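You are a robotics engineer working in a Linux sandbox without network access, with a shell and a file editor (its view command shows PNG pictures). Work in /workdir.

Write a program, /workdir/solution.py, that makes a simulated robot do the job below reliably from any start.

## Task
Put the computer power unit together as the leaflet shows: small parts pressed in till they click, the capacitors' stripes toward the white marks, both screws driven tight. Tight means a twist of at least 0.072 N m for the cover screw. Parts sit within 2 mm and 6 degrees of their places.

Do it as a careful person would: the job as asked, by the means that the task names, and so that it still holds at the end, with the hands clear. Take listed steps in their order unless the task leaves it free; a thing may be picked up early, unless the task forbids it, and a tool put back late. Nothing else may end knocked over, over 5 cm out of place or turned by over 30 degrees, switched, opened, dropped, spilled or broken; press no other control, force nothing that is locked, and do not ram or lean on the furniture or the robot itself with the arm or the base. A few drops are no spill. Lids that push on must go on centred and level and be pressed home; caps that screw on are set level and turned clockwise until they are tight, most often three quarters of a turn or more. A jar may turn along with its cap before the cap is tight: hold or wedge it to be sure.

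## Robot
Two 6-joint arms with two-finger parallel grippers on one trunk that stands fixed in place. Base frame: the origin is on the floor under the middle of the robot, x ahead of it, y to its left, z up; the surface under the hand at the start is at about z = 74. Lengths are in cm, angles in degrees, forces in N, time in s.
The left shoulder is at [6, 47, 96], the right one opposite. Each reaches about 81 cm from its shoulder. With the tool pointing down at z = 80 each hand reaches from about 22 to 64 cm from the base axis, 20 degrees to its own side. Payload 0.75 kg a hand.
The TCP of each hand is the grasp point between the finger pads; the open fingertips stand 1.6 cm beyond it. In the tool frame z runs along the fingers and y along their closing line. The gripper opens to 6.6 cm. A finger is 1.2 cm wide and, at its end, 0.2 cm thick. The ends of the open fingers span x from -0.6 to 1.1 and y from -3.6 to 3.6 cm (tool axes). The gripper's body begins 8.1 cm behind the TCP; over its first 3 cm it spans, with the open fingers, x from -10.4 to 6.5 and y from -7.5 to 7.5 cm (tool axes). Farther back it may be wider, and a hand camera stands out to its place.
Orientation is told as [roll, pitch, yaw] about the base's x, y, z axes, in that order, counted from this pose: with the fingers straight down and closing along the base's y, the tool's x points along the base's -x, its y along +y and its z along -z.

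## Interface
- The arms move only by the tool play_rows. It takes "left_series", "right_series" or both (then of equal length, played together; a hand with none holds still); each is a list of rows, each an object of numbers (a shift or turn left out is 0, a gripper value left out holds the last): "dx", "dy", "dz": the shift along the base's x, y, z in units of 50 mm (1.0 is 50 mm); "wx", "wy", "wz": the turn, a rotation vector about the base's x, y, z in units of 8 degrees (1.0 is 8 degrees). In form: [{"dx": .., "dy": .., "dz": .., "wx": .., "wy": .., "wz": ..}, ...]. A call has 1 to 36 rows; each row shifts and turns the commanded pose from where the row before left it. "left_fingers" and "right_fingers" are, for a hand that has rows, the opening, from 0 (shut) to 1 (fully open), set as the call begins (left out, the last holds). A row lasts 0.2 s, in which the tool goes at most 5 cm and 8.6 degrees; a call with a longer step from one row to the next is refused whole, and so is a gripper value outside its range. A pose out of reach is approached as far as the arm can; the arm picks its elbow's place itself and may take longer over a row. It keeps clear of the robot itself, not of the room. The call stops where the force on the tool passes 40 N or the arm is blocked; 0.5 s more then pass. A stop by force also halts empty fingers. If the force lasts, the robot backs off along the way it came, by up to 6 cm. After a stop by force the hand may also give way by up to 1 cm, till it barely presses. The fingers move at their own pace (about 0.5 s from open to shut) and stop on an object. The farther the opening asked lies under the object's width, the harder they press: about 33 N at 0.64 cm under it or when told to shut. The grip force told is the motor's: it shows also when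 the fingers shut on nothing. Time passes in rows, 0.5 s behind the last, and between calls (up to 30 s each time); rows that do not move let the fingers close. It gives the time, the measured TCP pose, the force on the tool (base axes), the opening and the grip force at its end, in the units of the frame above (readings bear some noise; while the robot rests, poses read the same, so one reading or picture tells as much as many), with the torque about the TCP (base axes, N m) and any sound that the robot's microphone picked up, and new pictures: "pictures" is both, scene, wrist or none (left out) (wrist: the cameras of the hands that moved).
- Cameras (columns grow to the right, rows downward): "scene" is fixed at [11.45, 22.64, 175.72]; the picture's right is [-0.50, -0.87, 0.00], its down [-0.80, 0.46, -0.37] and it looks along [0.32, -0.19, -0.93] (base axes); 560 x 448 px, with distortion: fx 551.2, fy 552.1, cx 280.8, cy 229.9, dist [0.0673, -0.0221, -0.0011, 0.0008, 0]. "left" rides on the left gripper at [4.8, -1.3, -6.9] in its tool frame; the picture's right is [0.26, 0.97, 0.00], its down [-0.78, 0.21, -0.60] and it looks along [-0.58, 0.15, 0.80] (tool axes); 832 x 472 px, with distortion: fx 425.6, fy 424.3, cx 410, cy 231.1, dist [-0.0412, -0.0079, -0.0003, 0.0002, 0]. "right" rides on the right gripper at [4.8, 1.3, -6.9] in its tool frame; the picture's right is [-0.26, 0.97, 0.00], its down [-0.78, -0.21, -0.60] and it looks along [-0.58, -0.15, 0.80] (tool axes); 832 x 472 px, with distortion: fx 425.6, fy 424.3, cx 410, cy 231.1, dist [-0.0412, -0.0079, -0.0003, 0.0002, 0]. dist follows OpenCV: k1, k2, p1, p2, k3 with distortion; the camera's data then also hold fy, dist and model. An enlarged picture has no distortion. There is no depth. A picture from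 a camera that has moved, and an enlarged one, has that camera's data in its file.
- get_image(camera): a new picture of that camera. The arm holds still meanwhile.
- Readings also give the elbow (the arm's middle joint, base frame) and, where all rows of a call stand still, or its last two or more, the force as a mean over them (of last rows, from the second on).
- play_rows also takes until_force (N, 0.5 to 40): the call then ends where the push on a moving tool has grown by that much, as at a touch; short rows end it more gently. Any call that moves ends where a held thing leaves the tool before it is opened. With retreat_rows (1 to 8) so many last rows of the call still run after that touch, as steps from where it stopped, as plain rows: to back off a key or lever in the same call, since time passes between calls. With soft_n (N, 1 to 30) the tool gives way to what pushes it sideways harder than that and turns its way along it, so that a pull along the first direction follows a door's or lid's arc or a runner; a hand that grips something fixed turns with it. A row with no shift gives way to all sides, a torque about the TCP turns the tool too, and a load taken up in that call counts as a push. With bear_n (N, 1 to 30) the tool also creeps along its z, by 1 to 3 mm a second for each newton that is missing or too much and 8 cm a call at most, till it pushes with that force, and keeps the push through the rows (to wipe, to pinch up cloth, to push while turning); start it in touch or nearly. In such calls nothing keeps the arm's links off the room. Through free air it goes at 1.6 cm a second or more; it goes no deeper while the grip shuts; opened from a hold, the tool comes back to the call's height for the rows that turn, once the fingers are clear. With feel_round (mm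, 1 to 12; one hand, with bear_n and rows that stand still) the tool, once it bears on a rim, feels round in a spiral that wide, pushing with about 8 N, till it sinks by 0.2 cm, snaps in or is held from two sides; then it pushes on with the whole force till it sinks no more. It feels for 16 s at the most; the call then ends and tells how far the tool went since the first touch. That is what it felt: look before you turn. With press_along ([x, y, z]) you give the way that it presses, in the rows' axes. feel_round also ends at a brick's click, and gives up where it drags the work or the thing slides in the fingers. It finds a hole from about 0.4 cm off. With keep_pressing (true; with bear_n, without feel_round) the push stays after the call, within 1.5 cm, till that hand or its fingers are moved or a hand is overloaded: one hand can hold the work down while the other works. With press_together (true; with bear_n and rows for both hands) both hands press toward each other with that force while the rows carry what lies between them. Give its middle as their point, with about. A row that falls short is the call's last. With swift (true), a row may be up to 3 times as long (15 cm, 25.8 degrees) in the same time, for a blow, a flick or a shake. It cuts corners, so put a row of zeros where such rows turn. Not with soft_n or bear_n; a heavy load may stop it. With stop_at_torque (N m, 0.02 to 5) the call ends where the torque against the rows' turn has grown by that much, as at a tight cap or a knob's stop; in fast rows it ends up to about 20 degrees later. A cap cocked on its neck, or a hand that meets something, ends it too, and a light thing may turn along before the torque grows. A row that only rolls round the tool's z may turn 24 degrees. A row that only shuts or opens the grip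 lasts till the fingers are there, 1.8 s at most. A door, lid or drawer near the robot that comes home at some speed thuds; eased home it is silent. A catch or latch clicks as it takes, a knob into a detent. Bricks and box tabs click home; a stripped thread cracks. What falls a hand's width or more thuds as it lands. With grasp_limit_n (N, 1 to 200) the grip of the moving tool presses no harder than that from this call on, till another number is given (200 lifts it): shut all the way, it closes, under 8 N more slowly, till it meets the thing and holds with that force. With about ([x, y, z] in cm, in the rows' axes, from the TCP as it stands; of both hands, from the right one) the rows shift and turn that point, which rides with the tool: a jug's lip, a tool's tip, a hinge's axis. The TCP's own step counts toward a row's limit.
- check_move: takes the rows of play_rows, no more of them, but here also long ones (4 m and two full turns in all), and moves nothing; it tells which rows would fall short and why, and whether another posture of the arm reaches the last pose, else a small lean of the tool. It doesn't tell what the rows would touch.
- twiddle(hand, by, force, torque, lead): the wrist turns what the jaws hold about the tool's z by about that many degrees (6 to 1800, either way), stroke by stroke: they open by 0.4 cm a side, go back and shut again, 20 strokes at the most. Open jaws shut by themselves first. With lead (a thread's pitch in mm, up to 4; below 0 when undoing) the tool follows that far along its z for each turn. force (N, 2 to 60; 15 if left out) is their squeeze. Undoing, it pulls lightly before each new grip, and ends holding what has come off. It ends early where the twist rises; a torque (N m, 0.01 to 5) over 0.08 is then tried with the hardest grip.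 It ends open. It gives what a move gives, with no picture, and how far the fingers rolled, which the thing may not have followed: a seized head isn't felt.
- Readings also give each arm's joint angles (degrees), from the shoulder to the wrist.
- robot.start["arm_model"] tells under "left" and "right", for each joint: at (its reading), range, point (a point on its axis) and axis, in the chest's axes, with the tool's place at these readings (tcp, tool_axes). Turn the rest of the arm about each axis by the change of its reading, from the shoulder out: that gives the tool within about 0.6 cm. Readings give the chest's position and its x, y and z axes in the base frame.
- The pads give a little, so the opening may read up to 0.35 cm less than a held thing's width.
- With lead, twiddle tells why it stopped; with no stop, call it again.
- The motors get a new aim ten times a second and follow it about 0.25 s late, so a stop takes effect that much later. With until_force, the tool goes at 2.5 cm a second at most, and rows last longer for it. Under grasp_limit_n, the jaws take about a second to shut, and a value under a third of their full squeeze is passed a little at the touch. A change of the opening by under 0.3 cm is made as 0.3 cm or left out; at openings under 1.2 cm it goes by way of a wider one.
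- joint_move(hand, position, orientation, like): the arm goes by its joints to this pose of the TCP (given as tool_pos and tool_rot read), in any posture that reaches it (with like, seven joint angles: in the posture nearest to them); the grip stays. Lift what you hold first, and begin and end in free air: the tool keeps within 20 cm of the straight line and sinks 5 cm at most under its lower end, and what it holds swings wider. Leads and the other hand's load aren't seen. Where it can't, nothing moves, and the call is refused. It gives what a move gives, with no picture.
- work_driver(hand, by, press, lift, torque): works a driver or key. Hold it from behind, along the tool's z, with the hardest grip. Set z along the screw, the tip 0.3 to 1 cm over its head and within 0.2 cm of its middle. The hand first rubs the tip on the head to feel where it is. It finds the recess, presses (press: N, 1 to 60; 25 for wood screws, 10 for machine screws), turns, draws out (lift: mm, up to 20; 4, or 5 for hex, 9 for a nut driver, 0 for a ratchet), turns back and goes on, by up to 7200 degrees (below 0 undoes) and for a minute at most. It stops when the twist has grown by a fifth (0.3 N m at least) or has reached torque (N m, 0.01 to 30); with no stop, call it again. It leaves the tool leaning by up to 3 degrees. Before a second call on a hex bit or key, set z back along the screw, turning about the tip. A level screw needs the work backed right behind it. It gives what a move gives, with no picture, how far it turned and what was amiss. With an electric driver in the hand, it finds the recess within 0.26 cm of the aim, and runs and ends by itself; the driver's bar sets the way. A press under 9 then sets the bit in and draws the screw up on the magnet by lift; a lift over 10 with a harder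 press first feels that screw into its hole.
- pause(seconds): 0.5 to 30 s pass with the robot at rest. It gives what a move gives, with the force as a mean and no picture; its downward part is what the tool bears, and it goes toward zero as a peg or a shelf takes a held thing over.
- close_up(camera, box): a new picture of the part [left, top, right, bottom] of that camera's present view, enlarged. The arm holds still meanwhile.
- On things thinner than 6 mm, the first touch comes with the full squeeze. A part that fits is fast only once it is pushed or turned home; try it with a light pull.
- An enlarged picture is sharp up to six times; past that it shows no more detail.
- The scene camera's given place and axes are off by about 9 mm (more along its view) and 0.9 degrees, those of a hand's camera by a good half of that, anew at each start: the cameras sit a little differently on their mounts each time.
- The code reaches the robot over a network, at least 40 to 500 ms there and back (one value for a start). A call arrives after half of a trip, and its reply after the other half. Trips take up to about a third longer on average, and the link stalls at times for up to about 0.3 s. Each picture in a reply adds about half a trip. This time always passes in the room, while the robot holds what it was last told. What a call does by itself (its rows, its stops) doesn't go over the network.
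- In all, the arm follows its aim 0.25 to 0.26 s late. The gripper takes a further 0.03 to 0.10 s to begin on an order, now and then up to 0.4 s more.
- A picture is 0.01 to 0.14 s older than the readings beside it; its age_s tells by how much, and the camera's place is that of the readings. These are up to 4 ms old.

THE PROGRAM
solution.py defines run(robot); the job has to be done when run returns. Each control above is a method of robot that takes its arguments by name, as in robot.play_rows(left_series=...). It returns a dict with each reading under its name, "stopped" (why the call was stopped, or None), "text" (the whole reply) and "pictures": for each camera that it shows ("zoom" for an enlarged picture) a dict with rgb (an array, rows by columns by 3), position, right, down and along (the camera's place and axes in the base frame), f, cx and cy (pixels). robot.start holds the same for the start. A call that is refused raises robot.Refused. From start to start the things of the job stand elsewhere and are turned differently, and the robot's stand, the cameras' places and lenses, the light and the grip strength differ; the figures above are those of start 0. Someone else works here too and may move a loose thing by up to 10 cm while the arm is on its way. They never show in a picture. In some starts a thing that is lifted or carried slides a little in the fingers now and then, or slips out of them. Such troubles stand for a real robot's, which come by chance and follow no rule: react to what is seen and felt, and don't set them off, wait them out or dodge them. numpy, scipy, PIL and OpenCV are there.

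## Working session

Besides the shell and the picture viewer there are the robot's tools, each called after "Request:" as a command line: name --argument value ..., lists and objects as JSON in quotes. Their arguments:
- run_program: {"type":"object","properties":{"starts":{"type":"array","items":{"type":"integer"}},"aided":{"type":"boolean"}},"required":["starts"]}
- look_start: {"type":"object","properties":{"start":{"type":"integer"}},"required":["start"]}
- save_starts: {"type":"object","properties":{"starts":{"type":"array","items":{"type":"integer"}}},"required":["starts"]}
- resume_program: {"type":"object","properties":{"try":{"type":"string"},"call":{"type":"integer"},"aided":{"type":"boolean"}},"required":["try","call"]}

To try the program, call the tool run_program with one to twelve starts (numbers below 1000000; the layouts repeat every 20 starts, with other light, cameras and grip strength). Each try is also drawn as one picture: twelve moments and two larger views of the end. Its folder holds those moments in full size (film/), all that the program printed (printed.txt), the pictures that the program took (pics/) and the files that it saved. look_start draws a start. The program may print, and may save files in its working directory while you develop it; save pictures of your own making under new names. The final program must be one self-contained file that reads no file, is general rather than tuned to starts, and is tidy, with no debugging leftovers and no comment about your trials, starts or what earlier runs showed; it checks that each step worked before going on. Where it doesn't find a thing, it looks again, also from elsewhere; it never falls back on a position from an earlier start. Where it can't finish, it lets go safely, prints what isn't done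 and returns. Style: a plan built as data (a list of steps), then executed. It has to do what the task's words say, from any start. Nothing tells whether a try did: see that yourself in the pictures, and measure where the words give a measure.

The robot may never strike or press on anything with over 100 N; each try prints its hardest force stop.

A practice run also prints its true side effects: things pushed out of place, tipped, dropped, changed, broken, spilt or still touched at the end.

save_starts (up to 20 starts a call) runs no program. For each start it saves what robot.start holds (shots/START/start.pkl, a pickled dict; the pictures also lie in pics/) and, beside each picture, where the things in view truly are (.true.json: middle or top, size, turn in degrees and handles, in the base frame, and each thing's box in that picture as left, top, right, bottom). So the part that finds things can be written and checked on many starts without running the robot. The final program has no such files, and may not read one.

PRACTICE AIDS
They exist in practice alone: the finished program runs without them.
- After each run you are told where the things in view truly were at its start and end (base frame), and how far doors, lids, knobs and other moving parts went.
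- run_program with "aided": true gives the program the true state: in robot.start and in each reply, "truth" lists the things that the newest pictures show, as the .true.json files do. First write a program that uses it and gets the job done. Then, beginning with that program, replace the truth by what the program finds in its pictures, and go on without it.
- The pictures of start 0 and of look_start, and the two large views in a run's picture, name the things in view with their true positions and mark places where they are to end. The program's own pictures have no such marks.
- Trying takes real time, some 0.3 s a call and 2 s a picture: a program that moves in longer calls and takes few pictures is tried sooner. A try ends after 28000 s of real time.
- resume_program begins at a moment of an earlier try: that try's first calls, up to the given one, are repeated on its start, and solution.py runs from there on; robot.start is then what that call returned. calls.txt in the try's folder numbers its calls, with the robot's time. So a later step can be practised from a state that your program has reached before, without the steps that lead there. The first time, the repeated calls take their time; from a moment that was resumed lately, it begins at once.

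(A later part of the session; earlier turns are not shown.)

```bash
cd /workdir && ls && wc -l src/*.py && ls runs | tail -15 && cat dev/around.py
```

```text
build.py
dev
lv.py
mont.py
pics
runs
shots
solution.py
src
src_039
src_043
src_044
src_045
src_046
src_049
src_053
src_ctx6
start0
tab.py
v
   131 src/a_geom.py
   109 src/b_mesh.py
   178 src/c_models.py
   366 src/d_vision.py
   190 src/e_arm.py
   157 src/f_terrain.py
   201 src/g_scene.py
   293 src/h_search.py
   185 src/i_grasp.py
   285 src/j_moving.py
   423 src/k_handling.py
   276 src/l_screws.py
    72 src/m_plan.py
  2866 total
050_start72
051_start71
052_start69
053_start80
053_start81
053_start82
053_start83
053_start84
053_start85
053_start86
053_start87
053_start88
053_start89
053_start91
053_start92
import sys,re,glob
run,pat,b,a=sys.argv[1],sys.argv[2],int(sys.argv[3]),int(sys.argv[4]); k=int(sys.argv[5]) if len(sys.argv)>5 else 0
L=[l for l in open(sorted(glob.glob('/workdir/runs/'+run+'*'))[0]+'/trace.txt').read().split('\n') if 'trim left' not in l or len(sys.argv)>6]
i=[j for j,l in enumerate(L) if re.search(pat,l)][k]
for l in L[max(i-b,0):i+a+1]: print(re.sub(r' cpu \S+','',re.sub(r' ray .*pic',' pic',re.sub(r'stops so far.*?\| ','',l))).strip()[:150])
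```

```bash
cd /workdir && cat src/k_handling.py
```

```text
# ---------------------------------------------------------------- handling

# A part rides on parent at one of the seats. Its foot gets there by way of the gates, which are shifts from the seat.
# It is held up at the height rim if it misses its way in, and sinks below the height inside if it finds it.
# It is let go at the height drop, and pressed with up to force: at its top by the fingertips where the grip does not
# do, or else rocked in. One that does not snap sits right within its slack, sideways and upwards.
Fitting = namedtuple('Fitting', 'parent seats rim inside gates drop force top snaps slack',
                     defaults=((), 0.0, 0, None, False, (0.35, 0.45)))
CARD_HOLDER = Fitting('world', [HELD_READY['card'][0]], rim=1.6, inside=0.9, drop=0.2)
FINGER_FRICTION = 30
# Where the way in is felt for: along the camera's line of sight, which is least sure, and across it.
PROBES = 0.16 * np.array([(0, 0), (0, 0), (1, 0), (-1, 0), (0, 1), (0, -1), (2, 0), (-2, 0), (1, 1), (-1, -1), (1, -1), (-1, 1)])


def gates_of(fitting):
    return np.array([*fitting.gates, (0, 0, fitting.rim + 0.45)])


def miss_of(name, seat, place):
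    """How far a part is from a seat; a big one counts as high as its tilt lifts its edge."""
    miss, kind = gap(seat, place), kind_of(name)
    return miss[:3] + is_big(kind) * 0.7 * MESHES[kind].radius * math.radians(norm(miss[3:5])) * Z


def is_home(scene, name, seat):
    """Whether a small part is seen to be right down in a seat on the supply board."""
    miss = gap(scene.pose_of('board') @ seat, scene.pose_of(name))
    return bool(norm(miss[:2]) < 0.3 and miss[2] < 0.2 and norm(miss[3:]) < 5)


class Hold:
    """A part in a hand, from taking it up to letting it go."""

    def __init__(self, scene, arm, name, grasp):
        self.scene, self.arm, self.name, self.grasp = scene, arm, name, grasp
        self.rest, self.pinch = scene.pose_of(name), carry(inverse(grasp.tool), grasp.point)

    def in_hand(self):
        return self.scene.beliefs[self.name].mean

    def tool_for(self, place, shift=(0, 0, 0)):
        """The pose of the hand that brings the part to a place."""
        return shifted(place, shift) @ inverse(self.in_hand())

    def as_held(self):
        """The grasp as it has turned out."""
        return self.grasp._replace(tool=inverse(self.in_hand()), span=self.arm.gape())

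    def grips(self):
        """Whether the fingers stand as far apart as they do round the part."""
        return max(self.grasp.width - 0.45, 0.08) < self.arm.opening < self.grasp.span + 0.25

    def doubt(self, in_hand, scale):
        """How far the part may have slid between the fingers, mostly up or down, and turned about where they pinch it."""
        to_origin, slide = lever(in_hand[:3, 3] - self.pinch), np.r_[0.09 * self.arm.tool()[2, :3] * (1, 0, 1), 0, 0, 0]
        return scale**2 * to_origin @ (spread_of(0.02, 0.03, 0.02, 0.7, 3.0, 0.7) + np.outer(slide, slide)) @ to_origin.T

    def widest_opening(self, tool):
        """How far the fingers can open round the part without touching what stands next to it."""
        terrain, least = self.scene.terrain(self.arm), min(self.grasp.span + 2 * LEAST_PLAY, FULL_OPENING)
        for opening in np.arange(roomy_opening(self.grasp), least, -0.2):
            outline = hand_outline(opening)
            if terrain.clearance(tool[None], outline - np.outer(outline[:, 3] == 0, (0, 0, 0.16, 0)), 1)[0] > 0:
                return opening
        return least

    def see(self, around=(), wide=False, shift=0.7):
        """Look at the part together with what lies around its goal, allowing that it has shifted so much in the hand."""
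        scene, arm, name = self.scene, self.arm, self.name
        if not self.grips():
            raise Trouble(f'the {name} has slipped')
        scene.loosen(name, self.doubt(self.in_hand(), shift))
        around = np.vstack([scene.outline_of(name, 0.5), *around])
        return scene.look(arm, around, wide, name, 0.55 if shift < 1 else 1.0).support(name)[0]

    def grip(self):
        """Close the fingers on the part where it rests."""
        scene, arm, name, grasp, pinch = self.scene, self.arm, self.name, self.grasp, self.pinch

        def goal(height):
            return shifted(scene.pose_of(name) @ grasp.tool, height * Z)

        opening = self.widest_opening(goal(0))
        travel(scene, arm, goal(3.5), opening)
        see_resting(scene, arm, name)
        glide(arm, goal(1.4))
        trim(arm, goal(1.1), pinch, 0.15, 0.45)
        see_resting(scene, arm, name, False)
        trim(arm, goal(-tip_error(arm, goal(0), pinch)[2]), pinch, 0.08)
        trim(arm, goal(0), pinch, 0.1, 0.12)
        arm.set_opening(0.0, 5)
        if not self.grips():
            arm.set_opening(opening, 4)
            glide(arm, goal(3.5))
            scene.lose_track(name)
            raise Trouble(f'the fingers did not close on the {name}')
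        before = inverse(arm.tool()) @ scene.pose_of(name)
        squared = 1.0 if arm.opening < grasp.width + 0.15 else 0.4
        rotation = turn(squared * np.degrees(np.cross(before[:3, :3] @ grasp.axis, Y))) @ before[:3, :3]
        in_hand = pose(carry(before, grasp.point) * (1, 0, 1) - rotation @ grasp.point, rotation)
        doubt = self.doubt(in_hand, 0.7) + spread_of(0.05, 0, 0.05, 0, 0, 0)
        scene.beliefs[name] = Belief(name, arm.side, in_hand, doubt * (1 + 4 * (grasp.span - grasp.width))**2)
        scene.hold, scene.taken_from[name] = self, self.rest

    def pick(self):
        """Take the part and lift it clear of its place."""
        self.grip()
        if not glide(self.arm, shifted(self.arm.tool(), 3.0 * Z)):
            raise Trouble(f'the {self.name} does not come up')
        self.see()

    def let_go(self, parent):
        """Open the fingers where the part now rests, and raise them clear of it."""
        self.scene.put(self.name, parent, self.scene.pose_of(self.name), (0.1, 0.1, 0.1, 2, 2, 2))
        self.scene.hold = None
        self.arm.set_opening(self.widest_opening(self.arm.tool()), 4)
        glide(self.arm, shifted(self.arm.tool(), 3.0 * Z))

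    def set_down(self, place):
        """Rest the part on the bench."""
        scene, arm, name, pinch = self.scene, self.arm, self.name, self.pinch
        travel(scene, arm, self.tool_for(place, 2.0 * Z))
        self.see(wide=True)
        glide(arm, self.tool_for(place, 0.7 * Z))
        trim(arm, self.tool_for(place, 0.5 * Z), pinch, 0.3, 0.3)
        inch(arm, tip_error(arm, self.tool_for(place, -0.15 * Z), pinch) * (0, 0, 1, 1, 1, 1), pinch, True, 4, touching=True)
        self.let_go('world')
        scene.put(name, 'world', shifted(place, (scene.pose_of(name) - place)[:3, 3] * (1, 1, 0)), resting_doubt(kind_of(name)))
        see_resting(scene, arm, name)

    def has_slid(self, place):
        """Whether the part sits so askew in the fingers that the hand has no room to bring it to a place."""
        slide = gap(self.grasp.tool @ pose(self.pinch), self.as_held().tool @ pose(self.pinch))
        if norm(slide[:3]) < 0.25 and norm(slide[3:]) < 6:
            return False
        return np.isinf(grasp_costs(self.arm, self.scene.terrain(self.arm), place[None], [self.as_held()], 1.0)[0, 0])

    def is_stuck(self):
        """Try the part with a light pull: whether the supply board comes along with it."""
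        scene, arm, name = self.scene, self.arm, self.name

        def height():
            self.see([scene.outline_of(name, 3.0)], shift=0.2)
            return (inverse(scene.pose_of('board')) @ scene.pose_of(name))[2, 3]

        before, start, beliefs = height(), arm.tool(), dict(scene.beliefs)
        trim(arm, shifted(start, 0.45 * Z), self.pinch, 0.25, 0.1)
        scene.loosen('board', spread_of(0.05, 0.05, 0.3, 2, 2, 0.3))
        risen = height() - before
        scene.beliefs = beliefs
        touch_down(arm, start, self.pinch)
        return risen < 0.18

    def rock_in(self, seat):
        """Press a part that hangs up at one end with a slant, first towards its low end, till it is fast or comes free."""
        scene, arm, name = self.scene, self.arm, self.name
        for force in (25, 30, 30):
            self.see([scene.outline_of(name, 1.5)], shift=3.0)
            along = unit(np.cross(arm.tool()[:3, 1], Z))
            for sign in np.copysign(1, along @ scene.pose_of(name)[:3, 2]) * np.array([1, -1]):
                press(arm, self.pinch, force, sign * along)
            if arm.clicked or not self.is_stuck():
                return
            arm.clicked = is_home(scene, name, seat)
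            if arm.clicked:
                return

    def insert(self, seat, fitting):
        """Take the part through its gates, feel for its way in, press it and let go."""
        scene, arm, name = self.scene, self.arm, self.name

        def place():
            return scene.pose_of(fitting.parent) @ seat

        def goal(shift):
            return self.tool_for(place(), shift)

        def is_seen(wide=False, shift=0.7):
            around = [scene.outline_of(name, 1.5, place())]
            return self.see(around, wide, shift) > 0.5 or is_big(kind_of(name)) or self.see(around, True, 3.0) > 0.42

        def check(wide=False):
            if not is_seen(wide):
                raise Trouble(f'the {name} has turned in the fingers')

        def foot():
            return self.in_hand()[:3, 3]

        def miss():
            return miss_of(name, place(), scene.pose_of(name))

        def is_inside(shift):
            if not arm.clicked:
                is_seen(shift=shift)
            return arm.clicked or norm((miss() - aim)[:2]) < fitting.slack[0] and miss()[2] < inside

        gates, aim, inside = gates_of(fitting), np.zeros(3), fitting.inside
        travel(scene, arm, goal(gates[0] + 1.5 * Z))
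        check(True)
        ray = unit(scene.pose_of(name)[:3, 3] - (arm.tool() @ arm.mount)[:3, 3])
        for probe in np.c_[PROBES, np.zeros(len(PROBES))] @ turn(heading(ray) * Z).T:
            if self.has_slid(shifted(place(), fitting.drop * Z)):
                raise Trouble(f'the {name} has slid in the fingers')
            for gate in gates + aim + probe:
                glide(arm, goal(gate))
                trim(arm, goal(gate), foot(), 0.15)
                check()
                trim(arm, goal(gate), foot(), 0.05, 0.25)
            if fitting.rim - fitting.drop > 2 and touch_down(arm, goal((fitting.rim - 0.7) * Z), foot()):
                glide(arm, goal((fitting.drop + 0.7) * Z), 0.3)
            touch_down(arm, goal((fitting.drop - 0.25) * Z), foot())
            if is_inside(0.7):
                press(arm, self.pinch, min(fitting.force, FINGER_FRICTION) * (not fitting.drop))
                if fitting.snaps and not fitting.top and not arm.clicked:
                    self.rock_in(seat)
                if arm.clicked or not fitting.snaps or fitting.top and is_inside(3.0):
                    break
            elif abs(miss()[2] - fitting.rim) < 0.45:
                # The part stands on the rim. What its height is seen wrong by tells the error along the line of sight.
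                aim = np.clip((miss()[2] - fitting.rim) * np.r_[ray[:2] * ray[2] / (ray[2]**2 + 0.04), 1], -0.35, 0.35)
                inside = max(inside, miss()[2] - (fitting.rim - fitting.inside) / 2 - 0.04)
            gates, inside = gates[-1:], max(inside, min(inside + 0.03, fitting.inside + 0.15))
            glide(arm, shifted(arm.tool(), max(gates[0, 2] + aim[2] - miss()[2], 0.5) * Z))
        else:
            raise Trouble(f'the {name} does not go in')
        self.let_go(fitting.parent)
        scene.put(name, fitting.parent, place(), (0.1, 0.1, 0.1 + 0.15 * fitting.drop, 1, 1, 1))

    def has_lost(self):
        """Whether the part has slipped out of the fingers."""
        self.arm.set_opening(0.0)
        if self.arm.opening < 0.08:
            self.scene.hold = None
        return self.scene.hold is None

    def put_aside(self):
        """Put the part on a free spot where it is easily taken again, or note that it has slipped out."""
        scene, arm, name = self.scene, self.arm, self.name
        if self.has_lost():
            scene.forget(name)
            scene.dropped.add(name)
            return
        self.grasp = self.as_held()._replace(width=arm.gape())
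        if name == 'card' and is_upright(self.rest):
            self.insert(CARD_HOLDER.seats[0], CARD_HOLDER)
            return
        places = staging_places(kind_of(name), scene.terrain(arm), steady_rests(kind_of(name), self.rest) or [np.eye(4)])
        costs = np.min([grasp_costs(arm, scene.terrain(arm), pose(height * Z) @ places, [self.grasp], 3.0)[:, 0] + 10 * height
                        for height in (0.4, 0.8, 1.3)], 0)
        costs += 0.03 * np.linalg.norm(places[:, :3, 3] - arm.tool()[:3, 3], axis=1)
        best = np.argsort(costs)[:24]
        costs = costs[best] + np.minimum(handiness(scene, name, places[best]), 10)
        if np.isinf(costs.min(initial=np.inf)):
            raise Trouble(f'there is no place to put the {name} down')
        self.set_down(places[best[np.argmin(costs)]])

    def abandon(self):
        """Lower the part onto whatever is under it, and let go."""
        scene, arm = self.scene, self.arm
        points = np.vstack([carry(scene.pose_of(self.name), MESHES[kind_of(self.name)].points),
                            carry(arm.tool(), hand_outline(arm.opening)[:, :3])])
        glide(arm, shifted(arm.tool(), -max(scene.terrain(arm).room(points, 0).min(), 0) * Z))
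        self.let_go('world')


def push_home(scene, name, spot, force):
    """Press on a spot of a part with shut fingertips; returns the arm that did."""
    place, parent = scene.beliefs[name].mean, scene.beliefs[name].parent
    arms, tools = list(scene.arms.values()), poses_with(FINGERTIP, carry(scene.pose_of(name), spot) + 0.3 * Z)
    leans = np.degrees(np.arccos(-tools[:, 2, 2]))
    costs = [stance_costs(arm, scene.terrain(arm), tools, 0.0, 3.0) + (leans / 25)**2 for arm in arms]
    side, best = np.unravel_index(np.argmin(costs), np.shape(costs))
    if np.isinf(costs[side][best]):
        raise Trouble(f'no fingertip reaches the top of the {name}')

    def goal(height):
        top = carry(scene.pose_of(name), spot)
        top[2] = max(top[2], carry(scene.pose_of(parent) @ place, spot)[2])
        return poses_with(FINGERTIP, top + height * Z)[best]

    arm = arms[side]
    travel(scene, arm, goal(2.0), 2.5)
    see_resting(scene, arm, name)
    arm.set_opening(0.0)
    glide(arm, goal(0.9))
    trim(arm, goal(0.7), FINGERTIP, 0.12, 0.3)
    touch_down(arm, goal(-0.7), FINGERTIP)
    press(arm, FINGERTIP, force)
    glide(arm, goal(3.0))
    arm.set_opening(3.0)
    return arm


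def free_seats(scene, name, fitting):
    """The seats that no other part of the kind has taken."""
    taken = [belief.mean for other, belief in scene.beliefs.items()
             if other != name and kind_of(other) == kind_of(name) and belief.parent == fitting.parent]
    return np.array([seat for seat in fitting.seats if all(norm((seat - place)[:2, 3]) > 1 for place in taken)])


def nearest_seat(scene, name, fitting):
    """The place in the world of the seat that a part is closest to."""
    places = scene.pose_of(fitting.parent) @ np.array(fitting.seats)
    return min(places, key=lambda place: norm(gap(place, scene.pose_of(name)) * (9, 9, 9, 1, 1, 1)))


def is_seated(scene, name, fitting):
    """Whether a part is believed to be in one of its seats."""
    seat, place = nearest_seat(scene, name, fitting), scene.pose_of(name)
    miss = miss_of(name, seat, place)
    return norm(miss[:2]) < fitting.slack[0] and miss[2] < fitting.slack[1] and norm(gap(seat, place)[3:]) < 10


def sits_right(scene, arm, name, fitting):
    """Whether a hand that is over a part sees it in one of its seats, if need be from a second place."""
    scene.loosen(name, NUDGED)
    share = scene.look(arm, scene.outline_of(name, 2.0), True, name).support(name)[0]
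    if share < 0.52 or not is_seated(scene, name, fitting):
        slants = [Z + 0.7 * way for way in (X, -X, Y, -Y)]
        see_resting(scene, go_and_see(scene, scene.arms.values(), top_of(scene, name), 20, slants) or arm, name)
    return is_seated(scene, name, fitting)


def is_fast(scene, name, move, seat):
    """Whether a part whose click was not heard is home all the same, and holds against a light pull."""
    hold = Hold(scene, move.arm, name, move.grasp)
    hold.grip()
    fast = hold.is_stuck() and is_home(scene, name, seat)
    hold.let_go('board')
    return fast


def persist(scene, attempt, *arguments):
    """Repeat an attempt till it tells that it is done; after a setback, empty the hand and start over."""
    setbacks = []
    for count in range(20):
        try:
            if scene.hold and count:
                scene.hold.put_aside()
            if attempt(scene, *arguments):
                return
        except Trouble as trouble:
            print(f'Setback: {trouble}.')
            scene.loosen('case', spread_of(0.1, 0.1, 0, 0, 0, 0.7))
            setbacks.append(str(trouble))
            if setbacks.count(str(trouble)) > 3:
                raise
    raise Trouble('it takes too many moves')


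def hands_empty(scene):
    return scene.hold is None


def take_up(scene, name, move):
    hold = Hold(scene, move.arm, name, move.grasp)
    with shunning(move.arm, hold.rest @ move.grasp.tool):
        hold.pick()
    return hold


@contextlib.contextmanager
def shunning(arm, tool):
    """If what is done here goes wrong, other poses of the hand are preferred from now on."""
    try:
        yield
    except Trouble:
        arm.failed_poses.append(tool)
        raise


def free_up(scene, names):
    """Take up a part that would be hard to get at once the unit is shut; tells whether none is left that can be."""
    for name in names:
        if name not in scene.beliefs:
            find(scene, name)
        if handiness(scene, name, [scene.pose_of(name)])[0] > CRAMPED:
            find(scene, name)
            move = plan_fetch(scene, name)
            if move:
                take_up(scene, name, move)
                return False
    return True


def move_on(scene, name, fitting):
    """Move a part to its seat, or to the bench where one grasp cannot do it; tells whether it is seated."""
    goals = pose(fitting.drop * Z) @ scene.pose_of(fitting.parent) @ free_seats(scene, name, fitting)
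    move = plan_move(scene, name, goals, gates_of(fitting)[0][2] + 1.5 - fitting.drop)
    if not move:
        move = plan_fetch(scene, name)
        if not move:
            raise Trouble(f'no hand can take the {name}')
        take_up(scene, name, move)
        return False
    seat = inverse(scene.pose_of(fitting.parent)) @ shifted(move.target, -fitting.drop * Z)
    hold, arm = take_up(scene, name, move), move.arm
    for other in scene.arms.values():
        other.clicked = False
    with shunning(arm, move.target @ move.grasp.tool):
        if not move.final:
            hold.set_down(move.target)
            return False
        hold.insert(seat, fitting)
    if fitting.top and not arm.clicked:
        arm = push_home(scene, name, fitting.top, fitting.force)
    if fitting.snaps and not arm.clicked and not is_fast(scene, name, move, seat):
        raise Trouble(f'the {name} has not clicked')
    if not fitting.snaps and not sits_right(scene, arm, name, fitting):
        raise Trouble(f'the {name} does not sit right')
    return True


def install(scene, name, fitting):
    """Find a part and bring it a move closer to its seat; tells whether it is seated."""
    find(scene, name)
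    if kind_of(name) in ('fan', 'capacitor'):
        examine(scene, name)
    if (fitting.snaps or not is_seated(scene, name, fitting)) and not move_on(scene, name, fitting):
        return False
    tilt = 2 / MESHES[kind_of(name)].radius
    scene.put(name, fitting.parent, nearest_seat(scene, name, fitting), (0.05, 0.05, 0.03, tilt, tilt, tilt))
    return True
```

```bash
cd /workdir && cat src/j_moving.py src/m_plan.py
```

```text
# ---------------------------------------------------------------- moving

PARKED = pose((28, 48, 110), tool_rotation(0))


def for_side(tool, side):
    """A pose of the left hand in the base frame, mirrored where it is for the right one."""
    mirror = np.diag([1, SIDES[side], 1, 1])
    return mirror @ tool @ mirror


def swing_high(arm, tool):
    """Go to a pose in the base frame that lies high over the table, before anything is known."""
    raised = arm.kinematics.backward(shifted(arm.reading, max(0.0, 106 - arm.reading[2, 3]) * Z))
    raised = raised if np.isfinite(raised).all() else arm.joints - (0, 10, 0, 0, 0, 0)
    if not arm.follow([*arch(arm.joints, raised, 0), *arch(raised, arm.kinematics.backward(for_side(tool, arm.side)), 3)]):
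        raise Trouble(f'the {arm.side} arm cannot move freely')


def carry_to(scene, arm, goal, opening=None):
    """Take a hand, and what it holds, to a pose by a way that is clear."""
    outline, hold = hand_outline(arm.opening), scene.hold
    if opening is not None:
        outline = np.vstack([outline, hand_outline(opening)[:2 * len(FINGER)]])
    if hold and hold.arm is arm:
        mesh = MESHES[kind_of(hold.name)]
        points = carry(hold.in_hand(), surface_points(mesh, int(45 * mesh.radius))[0])
        outline = np.vstack([outline, np.c_[points, np.ones(len(points))]])
    path = way_to(arm, goal, scene.terrain(arm), outline)
    if path is None:
        raise Trouble(f'the {arm.side} hand finds no clear way')
    fingers = {} if opening is None else {arm.side + '_fingers': min(opening / FULL_OPENING, 1.0)}
    stretching = np.flatnonzero(np.diff([joints[2] < 50 for joints in path], prepend=arm.joints[2] < 50))
    for leg in np.split(path, stretching[:1]):
        if len(leg) and not arm.follow(list(leg), **fingers):
            raise Trouble(f'the {arm.side} hand was stopped on its way')


def park(scene, arm):
    if norm(gap(arm.reading, for_side(PARKED, arm.side))[:3]) > 8:
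        carry_to(scene, arm, arm.ends()[0] @ for_side(PARKED, arm.side))


def travel(scene, arm, goal, opening=None):
    """Take a hand to a pose once the other hand has left the bench."""
    for other in scene.arms.values():
        if other is not arm:
            park(scene, other)
    carry_to(scene, arm, goal, opening)


def tip_error(arm, goal, point):
    """The step that is left to the goal, for a point given in the tool's axes."""
    return gap(arm.tool() @ pose(point), goal @ pose(point))


def glide(arm, goal, pace=0.5):
    """Move the hand straight to a pose nearby; tells whether nothing stopped it."""
    return arm.follow(straight(arm, arm.tool(), goal, pace))


def inch(arm, step, point, shoulder, rows=1, **options):
    """Make a small step with the wrist, which is finest, and with the shoulder if told; the other joints stay stuck."""
    used, weights = [1, 3, 4, 5][not shoulder:], np.array([1, 1, 1 if shoulder else 0.1, 0.02, 0.02, 0.05])
    effect, change = lever(arm.tool()[:3, :3] @ point) @ arm.jacobian(), np.zeros(6)
    change[used] = np.linalg.lstsq(effect[:, used] * weights[:, None], step * weights, rcond=None)[0]
    return arm.follow([arm.joints + change * (k + 1) / rows for k in range(rows)], fine=True, **options)


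def lower(arm, goal, point, rows=4):
    """Let a point of the hand down to a goal that it may touch something on the way to."""
    return inch(arm, tip_error(arm, goal, point), point, True, rows, touching=True)


def trim(arm, goal, point, tolerance, height=0.25):
    """Bring a point of the hand to its goal, within a tolerance sideways and another in height, or till it bears on something."""
    for _ in range(10):
        error = tip_error(arm, goal, point)
        if norm(error[:2]) > 0.6 or abs(error[2]) > 1.5 or norm(error[3:]) > 2.0:
            free = glide(arm, goal)
        elif norm(error[:2]) > tolerance or abs(error[2]) > height:
            free = inch(arm, 0.85 * error, point, abs(error[2]) > height, 1 + int(abs(error[2]) / 0.3))
        else:
            break
        if not free:
            glide(arm, shifted(arm.tool(), 1.0 * Z))
            raise Trouble(f'the {arm.side} hand was stopped short of its goal')
        if arm.force[2] > 15:
            arm.play([arm.joints] * 2)
            break


def bearing(arm, point, push, joints=None):
    """The lead of the joints that makes a point of the hand push with a force."""
    effect = lever(arm.tool(joints)[:3, :3] @ point) @ arm.jacobian(joints)
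    return np.degrees(push @ effect[:3]) / 100 / STIFFNESS


def touch_down(arm, goal, point):
    """Let a point of the hand straight down in short steps till it bears on something.

    A step that stalls is followed by a plain push. That is taken back in the end, since a snap
    is heard only while the arm is being driven. Tells whether the point got as low as a goal first.
    """
    goal = shifted(arm.tool(), tip_error(arm, goal, point)[2] * Z)
    left, force = tip_error(arm, goal, point), 0.0
    while left[2] < -0.05 and force <= 5.0:
        step = np.r_[np.clip(left[:2], -0.1, 0.1), 0 if force else np.clip(left[2], -0.25, -0.15), 0, 0, 0]
        inch(arm, step, point, not force, touching=True, pushes=bearing(arm, point, -force * Z)[None])
        before, left = left, tip_error(arm, goal, point)
        force = 0.0 if left[2] - before[2] > 0.09 else force + 2.5
    arm.follow([arm.joints], True, bearing(arm, point, 3 * Z)[None])
    return left[2] > -0.15


def press(arm, point, most, aside=None):
    """Push down with a point of the hand, harder and harder, till a snap is heard.

    The wrist is kept from yielding, unless the push is to slant some way aside.
    The robot stops a push at 40 N, so the hardest ones are short.
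    """
    start, lead, stiffening = arm.joints, arm.lead - arm.push, np.zeros(6)
    for force in (5, 10, 15, 20, 25, 30, 42, 54):
        if force > most or arm.clicked or norm(tip_error(arm, arm.tool(start), point)[:2]) > 0.55:
            break
        resting, push = start + lead, -force * Z if aside is None else min(force, 12) * aside - force * Z
        pushing = resting + bearing(arm, point, push) + stiffening
        arm.play([pushing] * 3 if force <= 30 else [resting] * 3 + [pushing] * 2 + [resting])
        stiffening += (start - arm.joints) * (0, 0, 0, 1, 1, 0) * (force <= 30 and aside is None)
    arm.play([arm.joints + lead] * 2)
    arm.push = np.zeros(6)


# ---------------------------------------------------------------- looking round

OVERVIEWS = [pose((25, 20, 113), tool_rotation(-15, -10)), pose((30, 16, 112), tool_rotation(-5, -5))]
SURVEY_SPOTS = {'left': [(7, 30), (-8, 28), (10, 8), (-9, 6)], 'right': [(-9, -6), (10, -8), (9, -30), (-7, -22)]}
PARTS = ['board', 'cover', 'fan', 'capacitor 1', 'capacitor 2', 'choke', 'card', 'fuse', 'screw 1', 'screw 2']
VIEW_ROTATIONS = np.array([tool_rotation(yaw, lean, roll) for yaw in range(-180, 180, 20)
                           for lean in (-36, -24, -12, 0, 12, 24, 36) for roll in (-15, 0, 15)])
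NUDGED = spread_of(0.06, 0.06, 0.03, 0.7, 0.7, 1.5)


def poses_with(point, target):
    """Tool poses of many rotations that bring a point of the hand to a target."""
    tools = np.tile(np.eye(4), (len(VIEW_ROTATIONS), 1, 1))
    tools[:, :3, :3], tools[:, :3, 3] = VIEW_ROTATIONS, target - VIEW_ROTATIONS @ point
    return tools


def viewpoints(scene, arm, target, distance, slants):
    """For each slant, the handiest poses from which a hand's camera sees a point from about that way."""
    terrain, ray = scene.terrain(arm), unit(FINGERTIP - arm.mount[:3, 3])
    tools = poses_with(arm.mount[:3, 3] + distance * ray, target)
    joints = arm.joints_for(tools)
    cost = strain(joints) + 0.004 * np.abs(joints - arm.joints).sum(1)
    fine = np.flatnonzero(np.isfinite(cost))
    fine = fine[(terrain.clearance(tools[fine], hand_outline(FULL_OPENING), 3) > 0)
                & (terrain.forearm_clearance(arm, joints[fine]) > 0)]
    tools = tools[fine]
    cost = cost[fine] + 12 * ~scene.terrain(arm, ['driver']).in_sight((tools @ arm.mount)[:, :3, 3], target)
    choices = []
    for slant in slants:
        total = cost + (np.degrees(np.arccos(np.clip(-tools[:, :3, :3] @ ray @ unit(slant), -1, 1))) / 18)**2
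        choices += [(total[k], arm, tools[k]) for k in np.argsort(total)[:4]]
    return choices


def go_and_see(scene, arms, target, distance, slants=(Z,)):
    """Bring the handiest of these hands to where it sees a point; returns that arm, or None."""
    choices = [choice for arm in arms for choice in viewpoints(scene, arm, np.asarray(target, float), distance, slants)]
    for _, arm, tool in sorted(choices, key=lambda choice: choice[0]):
        if arm.may_reach(arm.joints_for(tool)):
            travel(scene, arm, tool, FULL_OPENING)
            return arm
    return None


def take_stock(scene, arm, fit):
    """Forget the loose parts that a wide view shows to be gone, and look in it for those that are missing."""
    if not scene.registered(fit):
        return
    for name in PARTS:
        share, count = fit.support(name)
        if count > 25 and share < 0.3 and scene.beliefs[name].parent == 'world':
            scene.forget(name)
    given_up = set()
    for name in PARTS:
        if name not in scene.beliefs and kind_of(name) not in given_up and not spot_part(scene, arm, fit.views[0], name):
            given_up.add(kind_of(name))


def look_down(scene, arms, spot, distance=27, slant=Z):
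    arm = go_and_see(scene, arms, spot, distance, [slant])
    if arm:
        take_stock(scene, arm, scene.look(arm))
    return arm


def get_bearings(scene):
    """Calibrate each hand's camera high over the bench, find the bench with it, and look the bench over."""
    swing_high(scene.arms['right'], PARKED)
    for arm in scene.arms.values():
        for tool in OVERVIEWS:
            swing_high(arm, tool)
            try:
                fit = scene.register(arm, scene.calibrate_camera(arm))
                break
            except Trouble:
                if tool is OVERVIEWS[-1]:
                    raise
        take_stock(scene, arm, fit)
        for spot in SURVEY_SPOTS[arm.side]:
            look_down(scene, [arm], (*spot, 0))
        park(scene, arm)


def top_of(scene, name):
    """The middle of a part's top, where it is or was last seen."""
    place, mesh = scene.pose_of(name) if name in scene.beliefs else scene.last_seen[name], MESHES[kind_of(name)]
    return np.r_[carry(place, mesh.middle)[:2], carry(place, mesh.points)[:, 2].max() - 0.3]


def look_where_lost(scene, name):
    """Look from two sides at the spot under which a part was last seen."""
    terrain, spot, views = scene.terrain(scene.arms['left']), top_of(scene, name), []
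    spot[2] = min(terrain.heights[terrain.cells(spot)] + 1.0, spot[2])
    reach, side = max(4.5, 1.2 * MESHES[kind_of(name)].radius), Z
    for _ in range(2):
        arm = go_and_see(scene, scene.arms.values(), spot, 13 + 1.5 * reach, [side] if side is Z else [side + 0.7 * way for way in (X, -X, Y, -Y)])
        if arm:
            fit = scene.look(arm, spot + corners(*[(-reach, reach)] * 2, [0]))
            views.append(fit.views[-1].pinned(fit.poses))
            side = unit(views[-1].mount[:3, 3] - spot)
    spot_fallen(scene, views, terrain, name)


def find(scene, name):
    """Make sure from above that a part is where it was; if it or a tall part has gone, search the bench."""
    def lost():
        return sorted({name, *TALL_PARTS} - set(scene.beliefs))

    for missing in lost():
        if missing in scene.taken_from:
            look_where_lost(scene, missing)
    near = top_of(scene, name) if name in scene.beliefs or name in scene.last_seen else np.zeros(3)
    near[2] = near[2] * (name in scene.beliefs)
    arm = look_down(scene, scene.arms.values(), near)
    if arm and name in scene.beliefs and norm(top_of(scene, name) - near) < 1 and not is_big(kind_of(name)):
        with contextlib.suppress(Trouble):
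            see_resting(scene, arm, name, False)
    grid = ((-10, -1, 8, 17), range(-42, 43, 12)) if name in scene.dropped else ((-10, 1, 12), range(-32, 33, 13))
    spots = [top_of(scene, other) * (1, 1, 0) for other in lost() if other != name and other in scene.last_seen]
    spots += sorted(corners(*grid, [0]), key=lambda spot: norm(spot - near))
    for slant, spot in itertools.product((Z, Z + 0.5 * Y), spots):
        if not lost():
            return
        look_down(scene, scene.arms.values(), spot, 25, slant)
    if lost():
        raise Trouble(f'the {lost()[0]} is not to be found')


def see_resting(scene, arm, name, wide=True):
    """Look at a part that lies free, and make sure that it is still there."""
    scene.loosen(name, NUDGED)
    fit = scene.look(arm, scene.outline_of(name, 2.0), wide, name)
    if fit.support(name)[0] < 0.5:
        scene.lose_track(name)
        raise Trouble(f'the {name} is not where it was')
    return fit


def examine(scene, name):
    """Look at the marked face of a fan or capacitor, to tell which way round it is."""
    face = scene.pose_of(name)[:3, 1 if name == 'fan' else 2]
    slants = [Z] if abs(face[2]) > 0.7 else [Z + face, Z - face]
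    for distance in (15, 19, 23):
        arm = go_and_see(scene, scene.arms.values(), top_of(scene, name), distance + MESHES[kind_of(name)].radius, slants)
        views = see_resting(scene, arm, name).views if arm else None
        place = facing_shown(scene, views[-1], name) if arm else None
        if place is not None:
            scene.put(name, scene.beliefs[name].parent, place, (0.08, 0.08, 0.08, 2, 2, 2))
            scene.adopt(arm, scene.fit(arm, views).refine(5, 4))
            return
    raise Trouble(f'no picture shows which way round the {name} is')
# ---------------------------------------------------------------- the plan


def spun(position, count):
    """Seats at one position, turned in so many even steps."""
    return [pose(position, turn(360 * k / count * Z)) for k in range(count)]


SCREWS = ['screw 1', 'screw 2']
SCREW_SEATS = [seat for sign in (1, -1) for seat in spun((sign * SCREW_HOLE[0], sign * SCREW_HOLE[1], COVER_TOP - 0.72), 24)]
SCREW_FITTING = Fitting('cover', SCREW_SEATS, rim=0.78, inside=0.22, drop=0.2, slack=(0.55, 0.35))
BOARD_GATES = [(0, -0.5, 8.6), (0, -0.5, 6.2), (0, 0.45, 4.8), (0, 0.3, 2.5)]

PLAN = [
    ('look the bench over', get_bearings),
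    ('have the screws within reach', persist, free_up, SCREWS),
    ('set the supply board on its pegs', persist, install, 'board',
     Fitting('case', spun(BOARD_SEAT, 1), rim=0.95, inside=0.5, gates=BOARD_GATES, force=15, slack=(0.4, 0.45))),
    ('press in the fuse', persist, install, 'fuse',
     Fitting('board', spun((*FUSE_CLIPS, 1.07), 1), rim=0.65, inside=0.52, force=30, snaps=True)),
    ('press in the choke', persist, install, 'choke',
     Fitting('board', spun((*CHOKE_SOCKET, 0.08), 2), rim=0.55, inside=0.25, force=54, top=(0, 0, 3.31), snaps=True)),
    ('press in the control card', persist, install, 'card',
     Fitting('board', spun((*CARD_SLOT, 0.15), 1), rim=0.56, inside=0.36, force=42, top=(0, 0, 4.63), snaps=True)),
    ('press in the first capacitor', persist, install, 'capacitor 1',
     Fitting('board', spun((*RINGS[1], 0.08), 1), rim=0.42, inside=0.3, force=42, top=(0, 0, 4.0), snaps=True)),
    ('press in the second capacitor', persist, install, 'capacitor 2',
     Fitting('board', spun((*RINGS[0], 0.08), 1), rim=0.42, inside=0.3, force=42, top=(0, 0, 4.0), snaps=True)),
    ('slide in the fan', persist, install, 'fan',
     Fitting('case', spun((*FAN_SLOT, 0.25), 1), rim=4.8, inside=2.2, gates=[(0, 0.45, 8.7)], drop=1.6, force=20, top=(0, 0, 8.02),
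             slack=(0.38, 0.8))),
    ('have the screws within reach still', persist, free_up, SCREWS),
    ('put on the cover', persist, install, 'cover',
     Fitting('case', spun(COVER_SEAT, 2), rim=0.8, inside=0.6, gates=[(0, 0, 8.3)], force=10, slack=(0.45, 0.45))),
    ('set the first screw in its hole', persist, install, 'screw 1', SCREW_FITTING),
    ('run the first screw down', persist, run_down, 'screw 1'),
    ('set the second screw in its hole', persist, install, 'screw 2', SCREW_FITTING),
    ('run the second screw down', persist, run_down, 'screw 2'),
    ('drive the first screw tight', tighten, 'screw 1'),
    ('drive the second screw tight', tighten, 'screw 2'),
    ('put the driver back', persist, hands_empty),
]


def abandon_part(scene):
    if scene.hold:
        scene.hold.abandon()


def leave(scene):
    """Get the hands empty and clear of the work."""
    for step, *arguments in [(persist, hands_empty), (abandon_part,)] + [(park, arm) for arm in scene.arms.values()]:
        try:
            step(scene, *arguments)
        except Exception as trouble:
            print(f'Trouble in clearing the hands: {trouble}.')


def carry_out(scene, steps):
    for number, (title, step, *arguments) in enumerate(steps):
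        try:
            step(scene, *arguments)
        except Exception as trouble:
            print(f'Could not {title}: {trouble}.')
            print('Not done:', '; '.join(step[0] for step in steps[number:]) + '.')
            break
        print(f'Done: {title}.')
    leave(scene)


def run(robot):
    carry_out(Scene(robot), PLAN)
```

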